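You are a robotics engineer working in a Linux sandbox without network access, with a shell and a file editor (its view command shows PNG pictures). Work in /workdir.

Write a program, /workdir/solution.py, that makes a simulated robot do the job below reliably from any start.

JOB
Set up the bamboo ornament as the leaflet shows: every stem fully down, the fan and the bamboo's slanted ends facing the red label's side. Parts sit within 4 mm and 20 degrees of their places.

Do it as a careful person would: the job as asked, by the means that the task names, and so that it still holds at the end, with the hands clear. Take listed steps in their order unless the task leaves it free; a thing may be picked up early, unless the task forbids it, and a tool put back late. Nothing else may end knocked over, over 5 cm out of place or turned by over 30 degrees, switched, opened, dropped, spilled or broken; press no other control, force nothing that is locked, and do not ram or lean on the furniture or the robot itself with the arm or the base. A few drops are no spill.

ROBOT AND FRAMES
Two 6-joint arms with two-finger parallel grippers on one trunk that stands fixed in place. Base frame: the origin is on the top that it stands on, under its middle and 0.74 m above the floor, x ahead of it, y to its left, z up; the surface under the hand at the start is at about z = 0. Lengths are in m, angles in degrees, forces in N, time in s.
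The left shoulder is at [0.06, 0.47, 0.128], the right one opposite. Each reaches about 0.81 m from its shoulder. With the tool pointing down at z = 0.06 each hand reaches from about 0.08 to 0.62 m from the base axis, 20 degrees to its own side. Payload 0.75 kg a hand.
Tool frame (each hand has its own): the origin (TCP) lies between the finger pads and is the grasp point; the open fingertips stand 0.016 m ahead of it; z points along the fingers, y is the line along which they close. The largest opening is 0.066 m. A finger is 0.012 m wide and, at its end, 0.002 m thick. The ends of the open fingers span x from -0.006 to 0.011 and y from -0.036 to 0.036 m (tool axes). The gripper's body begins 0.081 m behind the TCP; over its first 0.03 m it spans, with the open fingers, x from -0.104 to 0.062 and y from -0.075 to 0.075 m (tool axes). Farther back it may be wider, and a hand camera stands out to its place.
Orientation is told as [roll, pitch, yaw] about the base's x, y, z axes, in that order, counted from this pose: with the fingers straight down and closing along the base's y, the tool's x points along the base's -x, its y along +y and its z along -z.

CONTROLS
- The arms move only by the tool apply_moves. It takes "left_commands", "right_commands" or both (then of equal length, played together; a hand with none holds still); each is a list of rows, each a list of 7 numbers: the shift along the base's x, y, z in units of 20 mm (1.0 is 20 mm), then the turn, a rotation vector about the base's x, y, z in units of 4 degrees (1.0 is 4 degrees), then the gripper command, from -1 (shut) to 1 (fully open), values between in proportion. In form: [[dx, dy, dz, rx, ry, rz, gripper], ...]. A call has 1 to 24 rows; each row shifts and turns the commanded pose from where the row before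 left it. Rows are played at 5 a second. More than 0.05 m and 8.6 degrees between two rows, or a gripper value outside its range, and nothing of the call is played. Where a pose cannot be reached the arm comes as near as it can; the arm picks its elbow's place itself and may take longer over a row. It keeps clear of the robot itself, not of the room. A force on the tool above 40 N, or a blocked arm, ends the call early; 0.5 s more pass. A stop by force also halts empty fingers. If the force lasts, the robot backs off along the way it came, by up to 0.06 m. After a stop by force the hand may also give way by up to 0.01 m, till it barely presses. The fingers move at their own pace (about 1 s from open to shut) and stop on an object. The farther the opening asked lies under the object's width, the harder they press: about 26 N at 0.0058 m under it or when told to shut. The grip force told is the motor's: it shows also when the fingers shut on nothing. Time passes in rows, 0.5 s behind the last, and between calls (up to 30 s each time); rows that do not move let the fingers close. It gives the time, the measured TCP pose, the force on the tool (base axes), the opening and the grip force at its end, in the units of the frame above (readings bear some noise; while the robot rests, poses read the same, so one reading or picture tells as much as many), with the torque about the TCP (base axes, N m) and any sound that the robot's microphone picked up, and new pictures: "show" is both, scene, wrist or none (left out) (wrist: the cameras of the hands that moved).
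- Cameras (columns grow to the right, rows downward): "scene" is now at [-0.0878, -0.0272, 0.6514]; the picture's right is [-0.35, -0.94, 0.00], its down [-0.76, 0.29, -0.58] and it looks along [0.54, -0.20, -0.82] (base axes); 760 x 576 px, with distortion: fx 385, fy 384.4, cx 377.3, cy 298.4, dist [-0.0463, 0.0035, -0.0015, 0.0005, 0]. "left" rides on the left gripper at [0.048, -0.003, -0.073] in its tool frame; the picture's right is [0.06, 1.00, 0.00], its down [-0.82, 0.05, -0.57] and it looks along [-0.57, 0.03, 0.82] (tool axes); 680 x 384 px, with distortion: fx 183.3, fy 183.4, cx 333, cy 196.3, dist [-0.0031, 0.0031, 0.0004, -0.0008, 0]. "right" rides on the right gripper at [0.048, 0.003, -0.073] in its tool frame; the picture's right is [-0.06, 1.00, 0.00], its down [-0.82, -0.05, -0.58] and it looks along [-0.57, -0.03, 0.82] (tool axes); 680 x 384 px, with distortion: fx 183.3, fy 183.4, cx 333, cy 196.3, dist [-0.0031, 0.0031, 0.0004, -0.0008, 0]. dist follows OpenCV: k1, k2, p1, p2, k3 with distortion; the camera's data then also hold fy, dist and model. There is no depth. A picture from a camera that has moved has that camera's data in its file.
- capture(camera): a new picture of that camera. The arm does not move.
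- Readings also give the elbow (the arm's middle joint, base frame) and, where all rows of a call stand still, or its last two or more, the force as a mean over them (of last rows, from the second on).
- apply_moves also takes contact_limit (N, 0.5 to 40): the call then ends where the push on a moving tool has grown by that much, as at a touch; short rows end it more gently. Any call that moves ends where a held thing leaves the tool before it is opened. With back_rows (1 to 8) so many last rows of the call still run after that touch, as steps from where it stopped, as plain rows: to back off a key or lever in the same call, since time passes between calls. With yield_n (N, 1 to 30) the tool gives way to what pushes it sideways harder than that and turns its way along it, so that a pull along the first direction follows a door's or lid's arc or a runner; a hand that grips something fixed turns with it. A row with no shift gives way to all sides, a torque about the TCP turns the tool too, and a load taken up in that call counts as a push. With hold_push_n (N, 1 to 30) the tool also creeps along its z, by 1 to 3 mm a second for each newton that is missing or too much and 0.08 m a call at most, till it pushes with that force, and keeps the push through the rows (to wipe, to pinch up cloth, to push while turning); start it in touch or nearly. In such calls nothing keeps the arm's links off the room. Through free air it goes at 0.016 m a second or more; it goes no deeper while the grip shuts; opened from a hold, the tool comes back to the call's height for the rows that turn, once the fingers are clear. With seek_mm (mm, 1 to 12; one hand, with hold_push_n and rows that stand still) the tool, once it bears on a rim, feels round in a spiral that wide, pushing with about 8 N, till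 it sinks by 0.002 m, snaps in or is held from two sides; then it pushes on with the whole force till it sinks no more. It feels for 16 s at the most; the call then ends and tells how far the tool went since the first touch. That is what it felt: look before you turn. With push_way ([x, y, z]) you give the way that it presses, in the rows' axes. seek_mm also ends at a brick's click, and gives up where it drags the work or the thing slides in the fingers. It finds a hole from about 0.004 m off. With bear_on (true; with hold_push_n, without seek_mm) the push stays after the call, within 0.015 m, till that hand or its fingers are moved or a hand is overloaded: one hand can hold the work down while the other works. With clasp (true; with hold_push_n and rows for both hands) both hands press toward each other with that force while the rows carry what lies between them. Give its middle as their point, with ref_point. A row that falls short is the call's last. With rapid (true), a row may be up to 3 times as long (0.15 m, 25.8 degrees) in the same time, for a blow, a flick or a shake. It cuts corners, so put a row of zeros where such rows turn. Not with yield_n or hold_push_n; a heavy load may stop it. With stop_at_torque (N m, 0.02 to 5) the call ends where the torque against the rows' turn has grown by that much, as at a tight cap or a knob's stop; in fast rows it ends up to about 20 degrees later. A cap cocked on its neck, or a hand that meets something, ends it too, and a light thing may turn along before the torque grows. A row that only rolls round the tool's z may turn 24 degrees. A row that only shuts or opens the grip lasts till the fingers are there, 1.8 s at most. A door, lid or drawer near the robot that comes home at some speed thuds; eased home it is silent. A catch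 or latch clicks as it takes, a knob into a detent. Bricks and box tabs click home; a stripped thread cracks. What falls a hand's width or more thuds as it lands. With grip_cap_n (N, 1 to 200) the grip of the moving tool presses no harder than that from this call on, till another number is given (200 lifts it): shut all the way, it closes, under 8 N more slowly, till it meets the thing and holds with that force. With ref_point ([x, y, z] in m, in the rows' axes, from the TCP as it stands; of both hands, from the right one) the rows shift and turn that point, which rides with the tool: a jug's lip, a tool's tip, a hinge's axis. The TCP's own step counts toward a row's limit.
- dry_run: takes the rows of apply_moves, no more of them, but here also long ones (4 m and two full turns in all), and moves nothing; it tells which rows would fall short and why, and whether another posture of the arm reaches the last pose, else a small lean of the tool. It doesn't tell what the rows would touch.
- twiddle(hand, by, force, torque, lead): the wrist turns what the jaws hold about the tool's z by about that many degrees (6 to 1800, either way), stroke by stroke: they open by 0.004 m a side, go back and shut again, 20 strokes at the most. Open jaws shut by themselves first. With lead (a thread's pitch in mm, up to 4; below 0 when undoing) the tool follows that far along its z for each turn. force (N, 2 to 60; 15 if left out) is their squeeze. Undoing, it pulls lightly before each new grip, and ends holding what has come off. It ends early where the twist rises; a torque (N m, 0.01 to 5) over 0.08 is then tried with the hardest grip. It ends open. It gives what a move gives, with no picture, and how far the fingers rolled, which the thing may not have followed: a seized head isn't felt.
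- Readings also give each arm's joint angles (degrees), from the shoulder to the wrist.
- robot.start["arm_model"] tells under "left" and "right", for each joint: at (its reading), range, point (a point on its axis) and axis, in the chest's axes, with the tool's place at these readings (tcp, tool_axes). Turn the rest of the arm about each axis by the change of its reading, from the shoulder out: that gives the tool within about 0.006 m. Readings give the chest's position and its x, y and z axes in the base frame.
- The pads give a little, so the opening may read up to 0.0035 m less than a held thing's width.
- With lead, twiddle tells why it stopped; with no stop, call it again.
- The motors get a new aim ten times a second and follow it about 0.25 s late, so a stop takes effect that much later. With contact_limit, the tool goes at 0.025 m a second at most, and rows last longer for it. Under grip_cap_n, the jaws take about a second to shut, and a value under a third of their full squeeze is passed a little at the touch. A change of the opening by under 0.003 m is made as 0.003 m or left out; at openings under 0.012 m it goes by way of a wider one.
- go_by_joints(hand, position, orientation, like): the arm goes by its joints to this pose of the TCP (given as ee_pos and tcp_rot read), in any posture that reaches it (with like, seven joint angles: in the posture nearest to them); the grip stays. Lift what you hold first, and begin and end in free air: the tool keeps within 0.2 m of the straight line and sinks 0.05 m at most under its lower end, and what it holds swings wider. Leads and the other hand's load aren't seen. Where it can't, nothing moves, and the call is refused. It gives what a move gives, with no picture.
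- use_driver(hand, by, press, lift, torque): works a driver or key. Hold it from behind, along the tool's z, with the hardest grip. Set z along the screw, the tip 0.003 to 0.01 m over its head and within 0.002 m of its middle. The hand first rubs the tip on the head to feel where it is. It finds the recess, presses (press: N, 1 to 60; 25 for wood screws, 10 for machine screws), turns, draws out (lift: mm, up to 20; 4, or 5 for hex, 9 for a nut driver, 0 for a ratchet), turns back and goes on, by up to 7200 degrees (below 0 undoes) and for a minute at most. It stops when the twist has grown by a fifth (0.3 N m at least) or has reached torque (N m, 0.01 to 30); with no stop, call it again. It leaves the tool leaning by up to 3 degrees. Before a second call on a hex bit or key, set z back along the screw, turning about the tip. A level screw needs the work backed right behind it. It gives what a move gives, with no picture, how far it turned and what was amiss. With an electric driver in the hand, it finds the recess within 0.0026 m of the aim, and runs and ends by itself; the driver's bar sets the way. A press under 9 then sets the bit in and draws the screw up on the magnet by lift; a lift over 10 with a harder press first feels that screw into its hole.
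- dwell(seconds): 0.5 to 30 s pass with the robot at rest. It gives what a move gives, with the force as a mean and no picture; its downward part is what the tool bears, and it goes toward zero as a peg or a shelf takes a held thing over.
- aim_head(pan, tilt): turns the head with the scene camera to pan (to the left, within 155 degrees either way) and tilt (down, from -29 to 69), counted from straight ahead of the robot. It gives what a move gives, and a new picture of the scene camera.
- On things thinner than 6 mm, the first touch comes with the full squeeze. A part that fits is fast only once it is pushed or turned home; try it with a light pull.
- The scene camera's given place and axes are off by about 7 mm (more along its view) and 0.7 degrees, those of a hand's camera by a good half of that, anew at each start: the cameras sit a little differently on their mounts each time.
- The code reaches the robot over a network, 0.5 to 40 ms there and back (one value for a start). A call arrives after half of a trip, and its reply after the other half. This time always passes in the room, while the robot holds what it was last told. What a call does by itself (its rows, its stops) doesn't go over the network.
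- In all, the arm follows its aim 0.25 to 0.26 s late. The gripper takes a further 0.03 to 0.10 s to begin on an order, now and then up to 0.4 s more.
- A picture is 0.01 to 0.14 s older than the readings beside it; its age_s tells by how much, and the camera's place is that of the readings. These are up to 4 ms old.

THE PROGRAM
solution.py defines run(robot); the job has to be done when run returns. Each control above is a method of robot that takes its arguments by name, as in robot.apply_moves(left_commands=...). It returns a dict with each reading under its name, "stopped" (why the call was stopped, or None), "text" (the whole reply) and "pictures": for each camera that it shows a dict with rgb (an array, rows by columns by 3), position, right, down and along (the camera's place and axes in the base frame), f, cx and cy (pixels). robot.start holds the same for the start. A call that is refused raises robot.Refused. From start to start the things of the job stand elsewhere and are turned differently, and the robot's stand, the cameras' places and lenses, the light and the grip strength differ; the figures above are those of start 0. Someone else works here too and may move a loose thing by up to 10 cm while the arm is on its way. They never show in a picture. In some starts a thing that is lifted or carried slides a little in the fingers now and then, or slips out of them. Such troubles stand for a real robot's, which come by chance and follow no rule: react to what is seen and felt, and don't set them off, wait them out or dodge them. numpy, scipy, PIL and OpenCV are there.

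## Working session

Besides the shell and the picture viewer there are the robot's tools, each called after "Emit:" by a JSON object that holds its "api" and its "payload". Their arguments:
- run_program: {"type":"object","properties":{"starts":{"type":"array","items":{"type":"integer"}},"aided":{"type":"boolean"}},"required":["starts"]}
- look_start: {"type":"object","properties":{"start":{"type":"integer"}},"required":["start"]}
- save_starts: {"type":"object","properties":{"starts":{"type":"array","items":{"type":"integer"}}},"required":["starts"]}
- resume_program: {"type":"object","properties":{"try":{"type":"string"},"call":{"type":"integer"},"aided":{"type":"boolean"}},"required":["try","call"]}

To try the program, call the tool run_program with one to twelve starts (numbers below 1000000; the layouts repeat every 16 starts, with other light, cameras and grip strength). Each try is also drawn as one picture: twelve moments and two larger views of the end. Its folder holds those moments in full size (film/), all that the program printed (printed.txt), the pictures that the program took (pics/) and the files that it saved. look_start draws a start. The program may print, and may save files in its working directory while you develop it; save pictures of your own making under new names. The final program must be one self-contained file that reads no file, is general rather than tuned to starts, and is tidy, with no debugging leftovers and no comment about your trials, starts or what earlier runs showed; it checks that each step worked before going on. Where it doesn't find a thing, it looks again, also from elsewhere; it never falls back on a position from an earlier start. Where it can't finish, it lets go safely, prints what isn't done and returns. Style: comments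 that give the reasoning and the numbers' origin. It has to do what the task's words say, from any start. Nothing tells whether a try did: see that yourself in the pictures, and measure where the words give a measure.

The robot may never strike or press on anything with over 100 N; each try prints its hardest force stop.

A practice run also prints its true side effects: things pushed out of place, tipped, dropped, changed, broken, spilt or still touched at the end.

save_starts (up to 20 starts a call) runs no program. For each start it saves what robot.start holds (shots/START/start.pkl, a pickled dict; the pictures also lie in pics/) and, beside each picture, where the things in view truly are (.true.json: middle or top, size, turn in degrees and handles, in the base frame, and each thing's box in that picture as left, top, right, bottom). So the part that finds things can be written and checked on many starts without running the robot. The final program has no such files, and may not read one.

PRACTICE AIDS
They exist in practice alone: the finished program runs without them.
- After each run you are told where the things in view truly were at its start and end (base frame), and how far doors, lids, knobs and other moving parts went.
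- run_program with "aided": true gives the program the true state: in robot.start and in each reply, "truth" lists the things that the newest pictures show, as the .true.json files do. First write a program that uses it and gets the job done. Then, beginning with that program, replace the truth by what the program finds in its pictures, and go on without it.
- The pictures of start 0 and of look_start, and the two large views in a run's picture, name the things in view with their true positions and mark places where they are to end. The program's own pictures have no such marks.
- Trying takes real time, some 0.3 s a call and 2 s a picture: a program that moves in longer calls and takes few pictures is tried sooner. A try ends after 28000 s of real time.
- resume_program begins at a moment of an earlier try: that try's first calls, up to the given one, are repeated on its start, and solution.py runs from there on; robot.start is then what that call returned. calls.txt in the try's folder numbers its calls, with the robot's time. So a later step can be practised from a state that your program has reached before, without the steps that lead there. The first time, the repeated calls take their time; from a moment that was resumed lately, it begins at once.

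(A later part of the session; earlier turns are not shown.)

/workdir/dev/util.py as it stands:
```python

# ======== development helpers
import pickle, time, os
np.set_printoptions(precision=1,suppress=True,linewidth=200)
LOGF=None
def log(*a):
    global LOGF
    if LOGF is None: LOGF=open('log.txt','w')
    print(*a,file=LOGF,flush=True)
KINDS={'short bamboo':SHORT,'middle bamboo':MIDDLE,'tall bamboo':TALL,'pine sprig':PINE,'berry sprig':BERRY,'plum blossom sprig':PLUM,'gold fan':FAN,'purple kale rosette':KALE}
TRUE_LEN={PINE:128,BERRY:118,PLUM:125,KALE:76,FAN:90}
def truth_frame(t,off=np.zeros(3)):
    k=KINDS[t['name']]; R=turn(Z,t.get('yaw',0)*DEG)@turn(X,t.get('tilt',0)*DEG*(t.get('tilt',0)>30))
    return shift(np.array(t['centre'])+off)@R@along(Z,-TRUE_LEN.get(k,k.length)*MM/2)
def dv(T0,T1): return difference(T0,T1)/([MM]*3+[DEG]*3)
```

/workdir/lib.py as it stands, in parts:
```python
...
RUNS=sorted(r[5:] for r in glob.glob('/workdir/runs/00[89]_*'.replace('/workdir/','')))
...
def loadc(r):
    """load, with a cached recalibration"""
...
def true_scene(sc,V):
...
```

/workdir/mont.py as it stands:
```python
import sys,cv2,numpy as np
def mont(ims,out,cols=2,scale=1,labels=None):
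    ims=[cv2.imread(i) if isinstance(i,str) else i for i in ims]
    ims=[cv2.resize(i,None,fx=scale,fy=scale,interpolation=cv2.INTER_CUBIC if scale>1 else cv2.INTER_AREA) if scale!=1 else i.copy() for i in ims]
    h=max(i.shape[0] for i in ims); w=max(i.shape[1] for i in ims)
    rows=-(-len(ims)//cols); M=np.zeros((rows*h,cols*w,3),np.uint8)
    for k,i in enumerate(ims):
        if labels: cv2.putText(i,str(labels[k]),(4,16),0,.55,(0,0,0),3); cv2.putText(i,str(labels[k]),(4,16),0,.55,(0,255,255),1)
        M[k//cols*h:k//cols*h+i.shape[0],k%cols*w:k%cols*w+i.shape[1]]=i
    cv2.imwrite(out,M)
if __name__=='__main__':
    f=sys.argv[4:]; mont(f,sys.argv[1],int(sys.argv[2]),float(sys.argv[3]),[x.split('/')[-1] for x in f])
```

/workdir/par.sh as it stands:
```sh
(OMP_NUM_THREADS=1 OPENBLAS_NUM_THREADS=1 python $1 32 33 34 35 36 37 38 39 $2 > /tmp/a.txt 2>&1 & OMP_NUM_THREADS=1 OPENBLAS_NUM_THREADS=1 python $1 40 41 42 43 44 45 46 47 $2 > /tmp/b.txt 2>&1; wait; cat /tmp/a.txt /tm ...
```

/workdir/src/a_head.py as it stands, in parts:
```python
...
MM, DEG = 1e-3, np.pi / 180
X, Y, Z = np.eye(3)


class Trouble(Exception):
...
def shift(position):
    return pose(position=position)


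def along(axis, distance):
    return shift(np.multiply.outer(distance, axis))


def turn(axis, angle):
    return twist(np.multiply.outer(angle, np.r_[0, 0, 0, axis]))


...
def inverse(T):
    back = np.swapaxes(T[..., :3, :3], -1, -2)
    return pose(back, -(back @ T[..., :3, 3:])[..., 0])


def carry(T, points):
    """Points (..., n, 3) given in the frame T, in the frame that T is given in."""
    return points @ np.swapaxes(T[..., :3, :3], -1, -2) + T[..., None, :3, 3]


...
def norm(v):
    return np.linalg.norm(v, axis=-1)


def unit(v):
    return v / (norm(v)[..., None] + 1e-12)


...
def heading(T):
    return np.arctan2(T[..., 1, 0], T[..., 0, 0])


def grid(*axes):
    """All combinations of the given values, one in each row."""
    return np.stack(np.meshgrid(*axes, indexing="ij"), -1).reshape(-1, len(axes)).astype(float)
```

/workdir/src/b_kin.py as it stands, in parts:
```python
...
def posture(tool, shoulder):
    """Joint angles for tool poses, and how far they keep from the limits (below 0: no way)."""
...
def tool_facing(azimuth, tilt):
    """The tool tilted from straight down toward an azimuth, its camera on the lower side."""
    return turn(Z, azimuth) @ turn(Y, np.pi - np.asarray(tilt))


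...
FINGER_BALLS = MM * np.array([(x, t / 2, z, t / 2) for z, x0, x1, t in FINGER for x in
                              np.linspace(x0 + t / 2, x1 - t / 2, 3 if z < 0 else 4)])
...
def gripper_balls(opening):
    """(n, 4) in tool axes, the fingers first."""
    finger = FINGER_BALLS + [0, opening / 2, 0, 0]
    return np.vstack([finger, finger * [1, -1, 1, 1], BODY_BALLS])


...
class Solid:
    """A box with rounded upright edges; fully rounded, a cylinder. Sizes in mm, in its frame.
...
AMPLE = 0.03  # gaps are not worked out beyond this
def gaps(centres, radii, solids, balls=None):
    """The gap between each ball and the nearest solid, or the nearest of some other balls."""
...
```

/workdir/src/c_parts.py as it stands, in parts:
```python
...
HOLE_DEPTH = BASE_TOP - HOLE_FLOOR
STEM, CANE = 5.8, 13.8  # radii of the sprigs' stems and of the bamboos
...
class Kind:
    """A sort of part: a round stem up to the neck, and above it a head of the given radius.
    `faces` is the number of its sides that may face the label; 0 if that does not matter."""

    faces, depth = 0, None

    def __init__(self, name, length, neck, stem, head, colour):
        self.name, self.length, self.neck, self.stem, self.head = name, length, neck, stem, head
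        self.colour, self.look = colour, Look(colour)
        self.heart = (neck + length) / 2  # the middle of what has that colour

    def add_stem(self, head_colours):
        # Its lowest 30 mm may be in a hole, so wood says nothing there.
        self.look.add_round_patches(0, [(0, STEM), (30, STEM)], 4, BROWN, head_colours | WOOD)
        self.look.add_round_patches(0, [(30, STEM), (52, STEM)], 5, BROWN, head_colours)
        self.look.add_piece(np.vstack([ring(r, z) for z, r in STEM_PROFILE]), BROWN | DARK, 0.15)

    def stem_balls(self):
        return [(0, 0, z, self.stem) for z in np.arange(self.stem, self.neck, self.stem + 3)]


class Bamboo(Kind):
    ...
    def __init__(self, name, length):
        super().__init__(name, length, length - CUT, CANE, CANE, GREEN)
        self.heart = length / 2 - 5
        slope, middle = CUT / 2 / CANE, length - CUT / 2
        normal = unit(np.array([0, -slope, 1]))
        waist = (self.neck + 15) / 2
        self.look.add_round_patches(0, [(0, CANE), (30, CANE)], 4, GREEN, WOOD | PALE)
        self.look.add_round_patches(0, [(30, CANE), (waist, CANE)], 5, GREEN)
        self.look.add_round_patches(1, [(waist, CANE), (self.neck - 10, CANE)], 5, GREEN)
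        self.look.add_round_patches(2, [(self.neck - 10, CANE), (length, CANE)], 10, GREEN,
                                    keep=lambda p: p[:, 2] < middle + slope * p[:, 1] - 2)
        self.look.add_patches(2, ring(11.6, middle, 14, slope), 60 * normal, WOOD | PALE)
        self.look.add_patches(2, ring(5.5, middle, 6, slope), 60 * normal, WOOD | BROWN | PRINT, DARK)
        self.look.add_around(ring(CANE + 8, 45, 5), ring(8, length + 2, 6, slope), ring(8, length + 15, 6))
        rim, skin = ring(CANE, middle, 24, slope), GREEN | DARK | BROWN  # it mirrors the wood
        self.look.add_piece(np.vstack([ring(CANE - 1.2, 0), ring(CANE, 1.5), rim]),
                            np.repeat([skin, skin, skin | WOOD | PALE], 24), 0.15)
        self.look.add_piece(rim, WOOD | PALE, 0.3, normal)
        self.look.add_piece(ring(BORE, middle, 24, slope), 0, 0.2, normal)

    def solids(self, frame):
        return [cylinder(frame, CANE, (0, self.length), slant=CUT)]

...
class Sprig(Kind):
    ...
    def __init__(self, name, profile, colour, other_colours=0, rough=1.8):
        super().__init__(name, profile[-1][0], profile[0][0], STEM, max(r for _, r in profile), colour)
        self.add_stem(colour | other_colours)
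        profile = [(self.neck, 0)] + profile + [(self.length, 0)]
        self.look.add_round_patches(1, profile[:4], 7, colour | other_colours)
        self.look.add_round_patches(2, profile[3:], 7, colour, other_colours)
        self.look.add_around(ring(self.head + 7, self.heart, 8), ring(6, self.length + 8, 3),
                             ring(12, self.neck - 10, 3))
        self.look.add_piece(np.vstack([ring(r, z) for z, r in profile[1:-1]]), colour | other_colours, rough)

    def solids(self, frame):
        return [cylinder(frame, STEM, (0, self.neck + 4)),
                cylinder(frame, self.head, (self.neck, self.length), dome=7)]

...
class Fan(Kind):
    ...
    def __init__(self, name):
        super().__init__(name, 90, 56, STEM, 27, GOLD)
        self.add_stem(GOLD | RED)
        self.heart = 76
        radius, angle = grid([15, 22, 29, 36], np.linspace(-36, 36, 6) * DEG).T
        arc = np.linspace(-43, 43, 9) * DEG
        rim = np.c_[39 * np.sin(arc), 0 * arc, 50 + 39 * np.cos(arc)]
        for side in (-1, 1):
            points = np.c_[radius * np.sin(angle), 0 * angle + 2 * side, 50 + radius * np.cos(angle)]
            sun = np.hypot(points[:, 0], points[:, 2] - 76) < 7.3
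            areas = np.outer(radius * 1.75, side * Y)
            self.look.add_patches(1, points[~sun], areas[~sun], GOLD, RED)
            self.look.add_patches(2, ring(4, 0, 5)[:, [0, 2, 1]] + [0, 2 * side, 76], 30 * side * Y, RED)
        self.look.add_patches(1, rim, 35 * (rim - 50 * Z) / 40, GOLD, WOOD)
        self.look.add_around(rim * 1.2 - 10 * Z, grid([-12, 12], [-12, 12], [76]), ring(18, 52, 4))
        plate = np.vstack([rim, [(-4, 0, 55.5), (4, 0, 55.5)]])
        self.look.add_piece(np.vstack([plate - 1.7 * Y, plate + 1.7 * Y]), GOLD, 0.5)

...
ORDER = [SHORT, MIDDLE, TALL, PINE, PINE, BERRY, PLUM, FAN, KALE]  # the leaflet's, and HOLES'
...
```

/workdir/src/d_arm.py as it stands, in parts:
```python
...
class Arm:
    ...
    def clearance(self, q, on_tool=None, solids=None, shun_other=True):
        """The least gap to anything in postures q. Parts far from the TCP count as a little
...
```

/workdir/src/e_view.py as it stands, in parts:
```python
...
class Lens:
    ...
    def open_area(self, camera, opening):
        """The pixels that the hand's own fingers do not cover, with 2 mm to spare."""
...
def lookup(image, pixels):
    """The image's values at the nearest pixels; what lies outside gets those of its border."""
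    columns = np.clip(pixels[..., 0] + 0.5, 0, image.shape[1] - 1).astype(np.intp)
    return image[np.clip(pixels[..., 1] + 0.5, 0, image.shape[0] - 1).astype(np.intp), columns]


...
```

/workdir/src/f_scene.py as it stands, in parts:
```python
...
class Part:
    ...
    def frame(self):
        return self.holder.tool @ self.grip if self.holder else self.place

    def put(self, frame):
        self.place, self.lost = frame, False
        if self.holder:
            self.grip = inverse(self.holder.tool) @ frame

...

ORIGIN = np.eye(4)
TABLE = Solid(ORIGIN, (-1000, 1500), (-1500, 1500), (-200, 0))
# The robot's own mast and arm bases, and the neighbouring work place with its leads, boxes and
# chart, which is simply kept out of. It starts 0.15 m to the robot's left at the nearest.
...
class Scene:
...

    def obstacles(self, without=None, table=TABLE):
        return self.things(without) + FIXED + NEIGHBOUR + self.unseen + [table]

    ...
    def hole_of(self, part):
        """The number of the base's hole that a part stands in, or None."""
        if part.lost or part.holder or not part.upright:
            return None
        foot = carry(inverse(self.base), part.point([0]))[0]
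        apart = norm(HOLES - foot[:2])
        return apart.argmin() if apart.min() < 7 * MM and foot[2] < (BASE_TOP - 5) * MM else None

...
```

View /workdir/start0/pics/000_scene.png

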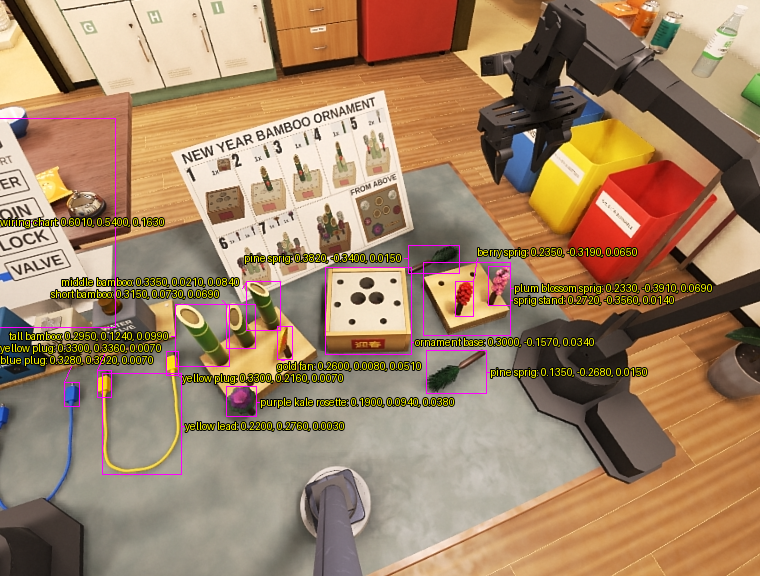

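```bash
cd /workdir && cp -r src src_old2 && python - <<'EOF'
import re
p='src/c_parts.py'; s=open(p).read()
s=s.replace('''    """A sort of part: a round stem up to the neck, and above it a head of the given radius.
    `faces` is the number of its sides that may face the label; 0 if that does not matter."""

    faces, depth = 0, None
''','''    """A sort of part: a round stem up to the neck, and above it a head of the given radius.
    `faces` is the number of its sides that may face the label; 0 if that does not matter.
    `holds` lists where the fingers may take it: (height, half its thickness there)."""

    faces, depth = 0, None
''')
s=s.replace('''        self.heart = (neck + length) / 2  # the middle of what has that colour
''','''        self.heart = (neck + length) / 2  # the middle of what has that colour
        self.holds = [(height, stem) for height in np.r_[neck - 8:14:-13]]
''')
s=s.replace('''        self.add_stem(colour | other_colours)
        profile = [(self.neck, 0)]''','''        self.add_stem(colour | other_colours)
        low, high = profile[1][0] + 4, profile[-2][0] - 5  # where its sides run about parallel
        self.holds += [(height, self.head) for height in np.linspace(low, high, 1 + (high - low) // 10)]
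        profile = [(self.neck, 0)]''')
s=s.replace('''        self.heart = 76
''','''        self.heart = 76
        self.holds += [(72, self.depth), (80, self.depth)]
''')
open(p,'w').write(s)
EOF
cat > src/h_plan.py <<'EOF'
# ---------------------------------------------------------------- where to look from

def outlooks(arm, targets, distances):
    """Postures, clear of everything, from which the arm's camera has one of the targets in the
    open upper part of its picture. Gives them with the camera's poses."""
    count, rng = len(targets), arm.scene.rng
    roll = rng.uniform(-np.pi, np.pi, count) * (rng.random(count) < 0.5)
    tools = (tool_facing(rng.uniform(-np.pi, np.pi, count), rng.uniform(0, 85 * DEG, count))
             @ turn(Z, roll))
    cameras = tools @ arm.camera
    pixels = rng.uniform([0.2, 0.16], [0.8, 0.33], (count, 2)) * arm.lens.size
    rays = unit((cameras[:, :3, :3] @ arm.lens.rays(pixels)[..., None])[..., 0])
    tools[:, :3, 3] = targets - rays * rng.uniform(*distances, (count, 1)) - cameras[:, :3, 3]
    q, room = posture(tools, arm.shoulder)
    good = np.flatnonzero(room > 2 * DEG)[:400]
    good = good[arm.clearance(q[good]) > 16 * MM]
    return q[good], tools[good] @ arm.camera


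def in_picture(arm, cameras, points):
    area = arm.lens.open_area(arm.camera, arm.width)
    return lookup(area, arm.lens.pixels(carry(inverse(cameras), points))) > 0


# ---------------------------------------------------------------- how to hold a part

AZIMUTHS = np.arange(0, 360, 10) * DEG
BACK_OFF = 45 * MM              # the fingers come and go along their own axis from this far
HOVER = (HOLE_DEPTH + 12) * MM  # over its seat, a part waits 12 mm above the hole
LET_GO = 12 * MM                # it is let go this far above its seat, and slides down the rest
SPARE = 14 * MM                 # the fingers open this much wider than what they take


class Grasps:
    """The ways to hold a kind of part. Each has a height on its axis, a tilt (0: from the top,
    180: from the foot) and a depth (how far the TCP goes past the axis), and comes in all
    AZIMUTHS round the axis. `tools` are the tool's poses in the part's frame."""

    def __init__(self, kind):
        hold, self.tilt, self.depth = grid(range(len(kind.holds)), np.r_[0:91:10, 110, 130, 155, 180],
                                           [-12, -7, 0]).T
        self.height, half = np.array(kind.holds)[hold.astype(int)].T
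        self.width = 2 * half * MM
        self.tools = (along(Z, self.height[:, None] * MM) @ tool_facing(AZIMUTHS, self.tilt[:, None] * DEG)
                      @ along(Z, self.depth[:, None] * MM))
        # A hold with the fingertips alone is less sure, and so is one from the side: there the
        # part can swing about the line between the pads, and the arm is at its softest.
        self.cost = (self.depth / 9) ** 2 + np.sin(self.tilt * DEG) ** 2
        own = kind.solids(ORIGIN)
        self.usable = np.zeros(self.tools.shape[:2], bool)
        for n, tools in enumerate(self.tools):
            if self.depth[n] < -10 and half[n] > STEM:
                continue
            tools = tools if kind.depth else tools[:1]
            shut, apart = gripper_balls(self.width[n] + 3 * MM), gripper_balls(self.width[n] + SPARE)
            coming = tools[:, None] @ along(Z, np.linspace(0, -BACK_OFF, 4))
            self.usable[n] = ((gaps(carry(tools, shut[:, :3]), shut[:, 3], own).min(-1) > 0)
                              & (gaps(carry(coming, apart[:, :3]), apart[:, 3], own).min((1, 2)) > 4 * MM))

    def rate(self, rating, wanted=True):
        """Applies a rating to the usable grasps; gives a table (way, azimuth) of costs."""
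        costs = np.full(self.usable.shape, np.inf)
        for width in np.unique(self.width):
            chosen = self.usable & wanted & (self.width == width)[:, None]
            if chosen.any():
                costs[chosen] = rating(self.tools[chosen], width)
        return costs


GRASPS = {kind: Grasps(kind) for kind in set(ORDER)}


def ease(arm, stages, solids, shun_other=False):
    """Rates short straight moves that belong together. A stage is (tool poses, opening).
    Gives a cost for each move, infinite where it cannot be made."""
    q, room = posture(np.array([tools for tools, _ in stages]), arm.shoulder)
    swing, room = np.abs(q - q[0]).max((0, 2)), room.min(0)
    gap = np.where((room > 0) & (swing < 55 * DEG), AMPLE, -1.0)
    for postures, (_, opening) in zip(q, stages):
        alive = np.flatnonzero(gap > 0)
        for some in np.array_split(alive, len(alive) // 600 + 1):
            gap[some] = np.minimum(gap[some], arm.clearance(postures[some], gripper_balls(opening),
                                                            solids, shun_other))
    cost = (6 * np.exp(-gap.clip(0) / (5 * MM)) + 1.5 * np.exp(-room.clip(0) / (7 * DEG))
            + (swing / (35 * DEG)) ** 2)
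    return np.where(gap > 1 * MM, cost, np.inf)


def backed_off(tools, share=1.0):
    return tools @ along(Z, -share * BACK_OFF)


def open_stages(tools, width):
    return [(backed_off(tools, share), width + SPARE) for share in (0, 0.5, 1)]


def placing_ease(arm, part, hole, tools, width):
    """For grasps given as tool poses in the frame of the hole's seat."""
    seat = arm.scene.seat(hole)
    return ease(arm, open_stages(seat @ along(Z, LET_GO) @ tools, width)
                + [(seat @ along(Z, HOVER) @ tools, width)], arm.scene.obstacles(part))


def way_out(part):
    """The shift that frees a part: up its axis out of a hole, else straight up."""
    return (part.frame[:3, 2] if part.upright else Z) * HOVER


def picking_ease(arm, part, tools, width):
    tools = part.frame @ tools
    # The fingertips may come close to the table: it lies a little lower for this.
    cost = ease(arm, open_stages(tools, width) + [(shift(way_out(part)) @ tools, width)],
                arm.scene.obstacles(part, table=table_at(-5)))
    tips = gripper_balls(width + SPARE)[[0, 3, len(FINGER_BALLS), len(FINGER_BALLS) + 3], :3]
    return np.where(carry(tools, tips)[..., 2].min(-1) > 2 * MM, cost, np.inf)


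def unhidden(eyes, points, solids, balls=None):
    """Whether nothing lies between each eye (..., 3) and each point (n, 3)."""
    toward = eyes[..., None, :] - points
    length = norm(toward)[..., None]
    steps = np.minimum(np.r_[4, 8, 13:60:7, 62:250:12] * MM, length - 25 * MM)
    probes = points[:, None] + steps[..., None] * (toward / length)[..., None, :]
    return gaps(probes, 0.0, solids, balls).min(-1) > 0


EOF
python - <<'EOF'
p='/workdir/src/f_scene.py'; s=open(p).read()
s=s.replace('''ORIGIN = np.eye(4)
TABLE = Solid(ORIGIN, (-1000, 1500), (-1500, 1500), (-200, 0))
''','''def table_at(height):
    return Solid(ORIGIN, (-1000, 1500), (-1500, 1500), (-200, height))


''').replace("table=TABLE","table=table_at(0)")
open(p,'w').write(s)
p='/workdir/src/a_head.py'; s=open(p).read()
s=s.replace("X, Y, Z = np.eye(3)\n","X, Y, Z = np.eye(3)\nORIGIN = np.eye(4)\n")
open(p,'w').write(s)
EOF
cat > t24.py <<'EOF'
from lib import *
for k,g in GRASPS.items(): print(k.name,k.holds,g.usable.sum()) if '32' in sys.argv else 0
for r in (RUNS if len(sys.argv)<2 else [x for x in RUNS if x[-2:] in sys.argv]):
    sc,arms,V=loadc(r); true_scene(sc,V); t0=time.time(); o=[]
    for hole,k in enumerate(ORDER):
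        c=[p for p in sc.parts if p.kind is k and sc.hole_of(p) is None]
        if not c: o.append(k.name[:4]+' ?'); continue
        g=GRASPS[k]; best=(np.inf,)
        for p in c:
          for a in arms.values():
            pl=g.rate(lambda T,w:placing_ease(a,p,hole,T,w)); pk=g.rate(lambda T,w:picking_ease(a,p,T,w),np.isfinite(pl).any(1)[:,None])
            same=pl if k.faces==1 else np.minimum(pl,np.roll(pl,18,1)) if k.faces else np.inf
            tot=pk+np.minimum(same,pl.min(1)[:,None]+(10 if k.faces else 0))+g.cost[:,None]
            w,z=np.unravel_index(tot.argmin(),tot.shape)
            if tot[w,z]<best[0]: best=(tot[w,z],a.side[0],g.height[w],g.tilt[w],g.depth[w],pk[w,z],p)
        if len(best)==1: o.append(k.name[:4]+' NONE'); p=c[0]
        else: o.append('%s %.1f %s h%d t%d d%d (%.1f)'%(k.name[:4],*best[:-1])); p=best[-1]
        p.put(sc.seat(hole))
    print(r[-2:],'; '.join(o),'%.0fs'%(time.time()-t0))
EOF
time bash par.sh t24.py
```

```text
middle bamboo [(np.int64(107), 13.8), (np.int64(94), 13.8), (np.int64(81), 13.8), (np.int64(68), 13.8), (np.int64(55), 13.8), (np.int64(42), 13.8), (np.int64(29), 13.8), (np.int64(16), 13.8)] 5544
plum blossom sprig [(np.int64(54), 5.8), (np.int64(41), 5.8), (np.int64(28), 5.8), (np.int64(15), 5.8), (np.float64(73.0), 11), (np.float64(85.66666666666667), 11), (np.float64(98.33333333333333), 11), (np.float64(111.0), 11)] 7380
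gold fan [(np.int64(48), 5.8), (np.int64(35), 5.8), (np.int64(22), 5.8), (72, 2), (80, 2)] 2458
tall bamboo [(np.int64(137), 13.8), (np.int64(124), 13.8), (np.int64(111), 13.8), (np.int64(98), 13.8), (np.int64(85), 13.8), (np.int64(72), 13.8), (np.int64(59), 13.8), (np.int64(46), 13.8), (np.int64(33), 13.8), (np.int64(20), 13.8)] 6264
short bamboo [(np.int64(77), 13.8), (np.int64(64), 13.8), (np.int64(51), 13.8), (np.int64(38), 13.8), (np.int64(25), 13.8)] 4212
berry sprig [(np.int64(53), 5.8), (np.int64(40), 5.8), (np.int64(27), 5.8), (np.float64(72.0), 13), (np.float64(85.0), 13), (np.float64(98.0), 13)] 5040
pine sprig [(np.int64(52), 5.8), (np.int64(39), 5.8), (np.int64(26), 5.8), (np.float64(82.0), 14), (np.float64(95.5), 14), (np.float64(109.0), 14)] 4860
kale rosette [(np.int64(42), 5.8), (np.int64(29), 5.8), (np.int64(16), 5.8), (np.float64(62.0), 21.5)] 2628
32 shor 3.7 r h77 t40 d-7 (2.4); midd 1.3 r h107 t20 d0 (0.4); tall 2.9 l h137 t60 d0 (0.1); pine 4.0 r h39 t60 d-7 (0.8); pine 2.1 r h82 t50 d-7 (0.8); berr 0.5 r h98 t10 d0 (0.1); plum 0.5 r h111 t0 d0 (0.1); gold 2.2 r h80 t0 d-7 (0.5); kale 3.0 l h62 t30 d-7 (0.1) 5s
33 shor 3.4 r h77 t40 d-7 (2.3); midd 1.6 r h94 t20 d0 (0.9); tall 7.5 l h137 t90 d-7 (0.4); pine 2.4 r h82 t50 d-7 (0.8); pine 3.1 r h95 t80 d-7 (0.9); berr 0.6 r h98 t10 d0 (0.1); plum 0.8 r h111 t0 d0 (0.1); gold 1.9 r h80 t10 d-7 (0.5); kale 3.9 r h62 t30 d-7 (0.1) 4s
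34 shor 4.0 r h77 t40 d-7 (2.3); midd 0.4 r h107 t0 d0 (0.1); tall 1.9 r h137 t30 d0 (0.5); pine 4.1 r h39 t70 d-7 (1.0); pine 2.7 r h82 t80 d-7 (0.9); berr 0.6 r h98 t10 d0 (0.1); plum 0.5 r h111 t10 d0 (0.1); gold 1.6 r h80 t0 d-7 (0.1); kale 3.0 r h62 t30 d-7 (0.1) 3s
35 shor 3.6 r h77 t40 d-7 (2.5); midd 0.7 r h107 t10 d0 (0.4); tall 2.2 l h111 t40 d-7 (0.1); pine 2.8 r h82 t50 d-7 (0.8); pine 3.0 r h82 t70 d-7 (0.9); berr 0.5 r h98 t10 d0 (0.1); plum 0.5 r h111 t10 d0 (0.1); gold 1.6 r h80 t10 d-7 (0.2); kale 3.3 r h62 t30 d-7 (0.4) 4s
36 shor 3.6 l h77 t40 d-7 (2.2); midd 1.2 r h107 t30 d0 (0.4); tall 10.0 r h124 t50 d0 (3.8); pine 0.4 r h109 t20 d0 (0.1); pine 2.6 r h82 t50 d-7 (0.8); berr 1.5 r h98 t0 d0 (0.1); plum 0.5 r h111 t10 d0 (0.1); gold 1.9 r h80 t10 d-7 (0.5); kale 3.2 r h62 t30 d-7 (0.1) 4s
37 shor 4.1 r h77 t40 d-7 (2.4); midd 0.8 l h107 t40 d0 (0.1); tall 2.8 r h137 t40 d0 (0.6); pine 4.1 r h39 t50 d-12 (0.7); pine 2.8 r h82 t90 d-7 (0.9); berr 0.5 r h98 t10 d0 (0.1); plum 0.5 r h111 t0 d0 (0.1); gold 1.8 r h80 t10 d-7 (0.2); kale 3.1 l h62 t30 d-7 (0.1) 4s
38 shor 14.2 r h77 t40 d-7 (3.1); midd 1.3 r h107 t30 d0 (0.4); tall 8.4 r h137 t70 d0 (4.9); pine 2.2 r h109 t50 d-7 (0.8); pine 3.8 r h52 t90 d-7 (0.8); berr 1.3 r h98 t0 d0 (0.1); plum 0.5 r h111 t10 d0 (0.1); gold 2.6 r h80 t10 d-7 (1.2); kale NONE 3s
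39 shor 10.5 l h77 t50 d-7 (4.7); midd 0.5 r h107 t10 d0 (0.3); tall 2.0 r h137 t30 d0 (0.5); pine 2.2 r h109 t50 d-7 (0.8); pine 3.8 r h95 t60 d-7 (1.8); berr 1.2 r h98 t0 d0 (0.1); plum 0.5 r h111 t10 d0 (0.1); gold 1.5 r h80 t10 d-7 (0.1); kale 8.0 r h62 t60 d-7 (3.3) 4s
40 shor 3.7 l h77 t40 d-7 (2.2); midd 1.8 r h107 t40 d0 (0.6); tall 12.8 r h137 t50 d-7 (1.3); pine 4.0 r h109 t90 d-7 (1.0); pine 4.2 r h82 t90 d-7 (2.1); berr 1.5 r h98 t0 d0 (0.1); plum 0.5 r h111 t0 d0 (0.1); gold 4.7 l h80 t20 d-12 (0.1); kale 3.4 r h62 t30 d-7 (0.4) 4s
41 shor 3.9 r h77 t40 d-7 (2.8); midd 2.6 r h107 t20 d-7 (0.2); tall 3.8 l h137 t70 d0 (0.1); pine 2.7 r h82 t50 d-7 (1.0); pine 3.7 r h109 t90 d-7 (1.2); berr 0.6 r h98 t10 d0 (0.1); plum 0.8 r h111 t0 d0 (0.1); gold 2.2 r h80 t10 d-7 (0.7); kale 3.3 l h62 t30 d-7 (0.2) 5s
42 shor 3.7 r h77 t40 d-7 (2.2); midd 1.0 r h107 t20 d0 (0.3); tall 4.8 r h137 t40 d0 (2.6); pine 4.3 r h39 t70 d-7 (0.9); pine 3.1 r h82 t70 d-7 (1.4); berr 0.5 r h98 t10 d0 (0.1); plum 0.5 r h111 t0 d0 (0.1); gold 2.2 r h80 t0 d-7 (0.5); kale 5.4 r h62 t40 d-7 (0.1) 5s
43 shor 13.4 r h77 t40 d-7 (2.3); midd 1.5 r h107 t30 d0 (0.6); tall 2.5 l h137 t50 d0 (0.1); pine 3.3 r h95 t60 d-7 (1.8); pine 4.0 r h52 t80 d-12 (0.7); berr 0.6 r h98 t10 d0 (0.1); plum 0.6 r h111 t0 d0 (0.1); gold 2.9 r h80 t10 d-7 (1.4); kale 7.3 l h62 t10 d-7 (2.3) 6s
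44 shor 14.1 r h77 t40 d0 (3.6); midd 1.1 r h107 t20 d0 (0.5); tall 6.4 l h124 t50 d-7 (1.2); pine 3.1 r h82 t70 d-7 (0.9); pine 3.4 r h95 t90 d-7 (0.9); berr 1.1 r h98 t0 d0 (0.1); plum 0.5 r h111 t10 d0 (0.1); gold 1.8 r h80 t10 d-7 (0.4); kale 3.0 r h62 t30 d-7 (0.1) 6s
45 shor 3.9 r h77 t40 d-7 (2.3); midd 1.2 l h107 t40 d0 (0.2); tall 2.8 l h137 t60 d0 (0.1); pine 5.5 r h82 t70 d-7 (1.4); pine 3.6 r h82 t70 d-7 (2.0); berr 0.5 r h98 t10 d0 (0.1); plum 0.6 r h111 t0 d0 (0.1); gold 2.4 r h80 t10 d-7 (0.8); kale 3.0 l h62 t30 d-7 (0.1) 5s
46 shor 4.6 r h77 t40 d-7 (3.5); midd 1.4 r h107 t20 d0 (0.6); tall 1.3 l h111 t30 d0 (0.3); pine 2.4 r h109 t50 d-7 (1.0); pine 3.4 r h109 t60 d-7 (0.8); berr 0.5 r h98 t10 d0 (0.1); plum 0.5 r h111 t10 d0 (0.1); gold 2.1 r h80 t10 d-7 (0.6); kale 3.1 r h62 t30 d-7 (0.2) 4s
47 shor 5.4 r h77 t0 d-7 (4.7); midd 0.4 r h107 t0 d0 (0.1); tall 3.4 r h137 t20 d0 (1.8); pine 4.1 r h39 t60 d-7 (0.9); pine 2.9 r h109 t70 d-7 (1.3); berr 0.5 r h98 t10 d0 (0.1); plum 0.5 r h111 t0 d0 (0.1); gold 1.9 r h80 t10 d-7 (0.3); kale 3.0 r h62 t30 d-7 (0.1) 3s
real	0m48.763s
user	1m25.585s
sys	0m1.048s
```

```bash
cd /workdir && python - <<'EOF'
p='src/c_parts.py'; s=open(p).read()
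s=s.replace('''        self.heart = length / 2 - 5
''','''        self.heart = length / 2 - 5
        self.holds = [(height, CANE) for height in np.r_[self.neck + 1:14:-14]]
''')
open(p,'w').write(s)
EOF
cat > t25.py <<'EOF'
from lib import *
r=[x for x in RUNS if x[-2:]==sys.argv[1]][0]; H=int(sys.argv[2])
sc,arms,V=loadc(r); true_scene(sc,V)
for hole,k in enumerate(ORDER):
    p=[p for p in sc.parts if p.kind is k and sc.hole_of(p) is None][0]
    if hole==H: break
    p.put(sc.seat(hole))
print(sc.base[:3,3]/MM,heading(sc.base)/DEG,p.frame[:3,3]/MM,p.frame[:3,2]); g=GRASPS[k]
for a in arms.values():
    pl=g.rate(lambda T,w:placing_ease(a,p,hole,T,w)); pk=g.rate(lambda T,w:picking_ease(a,p,T,w))
    for n,c in (('place',pl),('pick',pk)): print(a.side,n,[(int(g.height[w]),int(g.tilt[w]),int(g.depth[w]),round(float(c[w].min()),1)) for w in np.argsort(c.min(1))[:14] if np.isfinite(c[w].min())])
EOF
python t25.py 38 8; python t25.py 32 8;  python t25.py 43 8
```

```text
[ 355.2 -185.1    0. ] 87.51354938046724 [555.2 102.9  -0. ] [0. 0. 1.]
right place [(62, 30, -7, 2.1), (62, 40, -7, 2.6), (62, 50, -7, 3.1), (62, 30, 0, 3.6), (62, 60, -7, 3.9), (62, 40, 0, 4.0), (62, 20, -7, 4.2)]
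right pick []
left place []
left pick [(62, 50, -7, 3.4), (62, 40, -7, 3.4), (62, 50, 0, 3.5), (62, 40, 0, 3.6), (62, 60, -7, 3.7), (62, 60, 0, 3.8), (62, 30, 0, 4.0), (62, 30, -7, 4.0), (62, 70, -7, 4.1), (62, 70, 0, 4.2), (16, 60, -12, 4.2), (16, 60, -7, 4.4), (62, 80, -7, 4.5), (62, 80, 0, 4.5)]
[ 301.9 -158.1    0. ] -108.89549181652164 [190.9  92.9   0. ] [0. 0. 1.]
right place [(62, 30, -7, 2.1), (62, 40, -7, 2.5), (62, 50, -7, 2.9), (62, 20, -7, 3.2), (62, 60, -7, 3.5), (62, 30, 0, 3.6), (62, 40, 0, 3.9), (62, 10, -7, 4.2), (62, 70, -7, 4.3)]
right pick [(62, 30, -7, 0.2), (62, 40, -7, 0.2), (62, 50, -7, 0.3), (62, 30, 0, 0.3), (62, 40, 0, 0.3), (62, 50, 0, 0.4), (62, 60, -7, 0.4), (62, 20, -7, 0.4), (62, 60, 0, 0.4), (62, 70, 0, 0.5), (62, 20, 0, 0.5), (62, 70, -7, 0.6), (62, 10, -7, 1.4), (62, 10, 0, 1.5)]
left place [(62, 30, -7, 2.0), (62, 40, -7, 2.4), (62, 50, -7, 2.8), (62, 60, -7, 3.1), (62, 70, -7, 3.1), (62, 80, -7, 3.2), (62, 30, 0, 3.5), (62, 90, -7, 3.6), (62, 40, 0, 3.8), (62, 20, -7, 4.8)]
left pick [(62, 10, -7, 0.1), (62, 20, -7, 0.1), (62, 0, -7, 0.1), (62, 40, -7, 0.1), (62, 30, -7, 0.1), (62, 50, -7, 0.1), (62, 40, 0, 0.1), (62, 50, 0, 0.1), (62, 30, 0, 0.1), (62, 60, -7, 0.1), (62, 10, 0, 0.2), (62, 0, 0, 0.2), (62, 20, 0, 0.2), (62, 60, 0, 0.2)]
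[ 150.8 -141.6    0. ] 178.59123213600512 [251.2 144.9   4.1] [-0.4  0.6  0.7]
right place [(62, 30, -7, 3.0), (62, 20, -7, 3.3), (62, 10, -7, 4.2)]
right pick [(62, 80, -7, 1.8), (62, 90, -7, 1.9), (62, 70, -7, 2.1), (62, 90, 0, 2.2), (62, 80, 0, 2.6), (62, 70, 0, 3.2), (62, 60, -7, 3.2), (62, 60, 0, 5.1)]
left place [(62, 30, -7, 2.0), (62, 40, -7, 2.3), (62, 50, -7, 2.6), (62, 60, -7, 2.8), (62, 90, -7, 3.0), (62, 70, -7, 3.0), (62, 80, -7, 3.0), (62, 20, -7, 3.2), (62, 30, 0, 3.5), (62, 40, 0, 3.8), (62, 10, -7, 4.3)]
left pick [(62, 10, -7, 2.3), (62, 10, 0, 2.8)]
```

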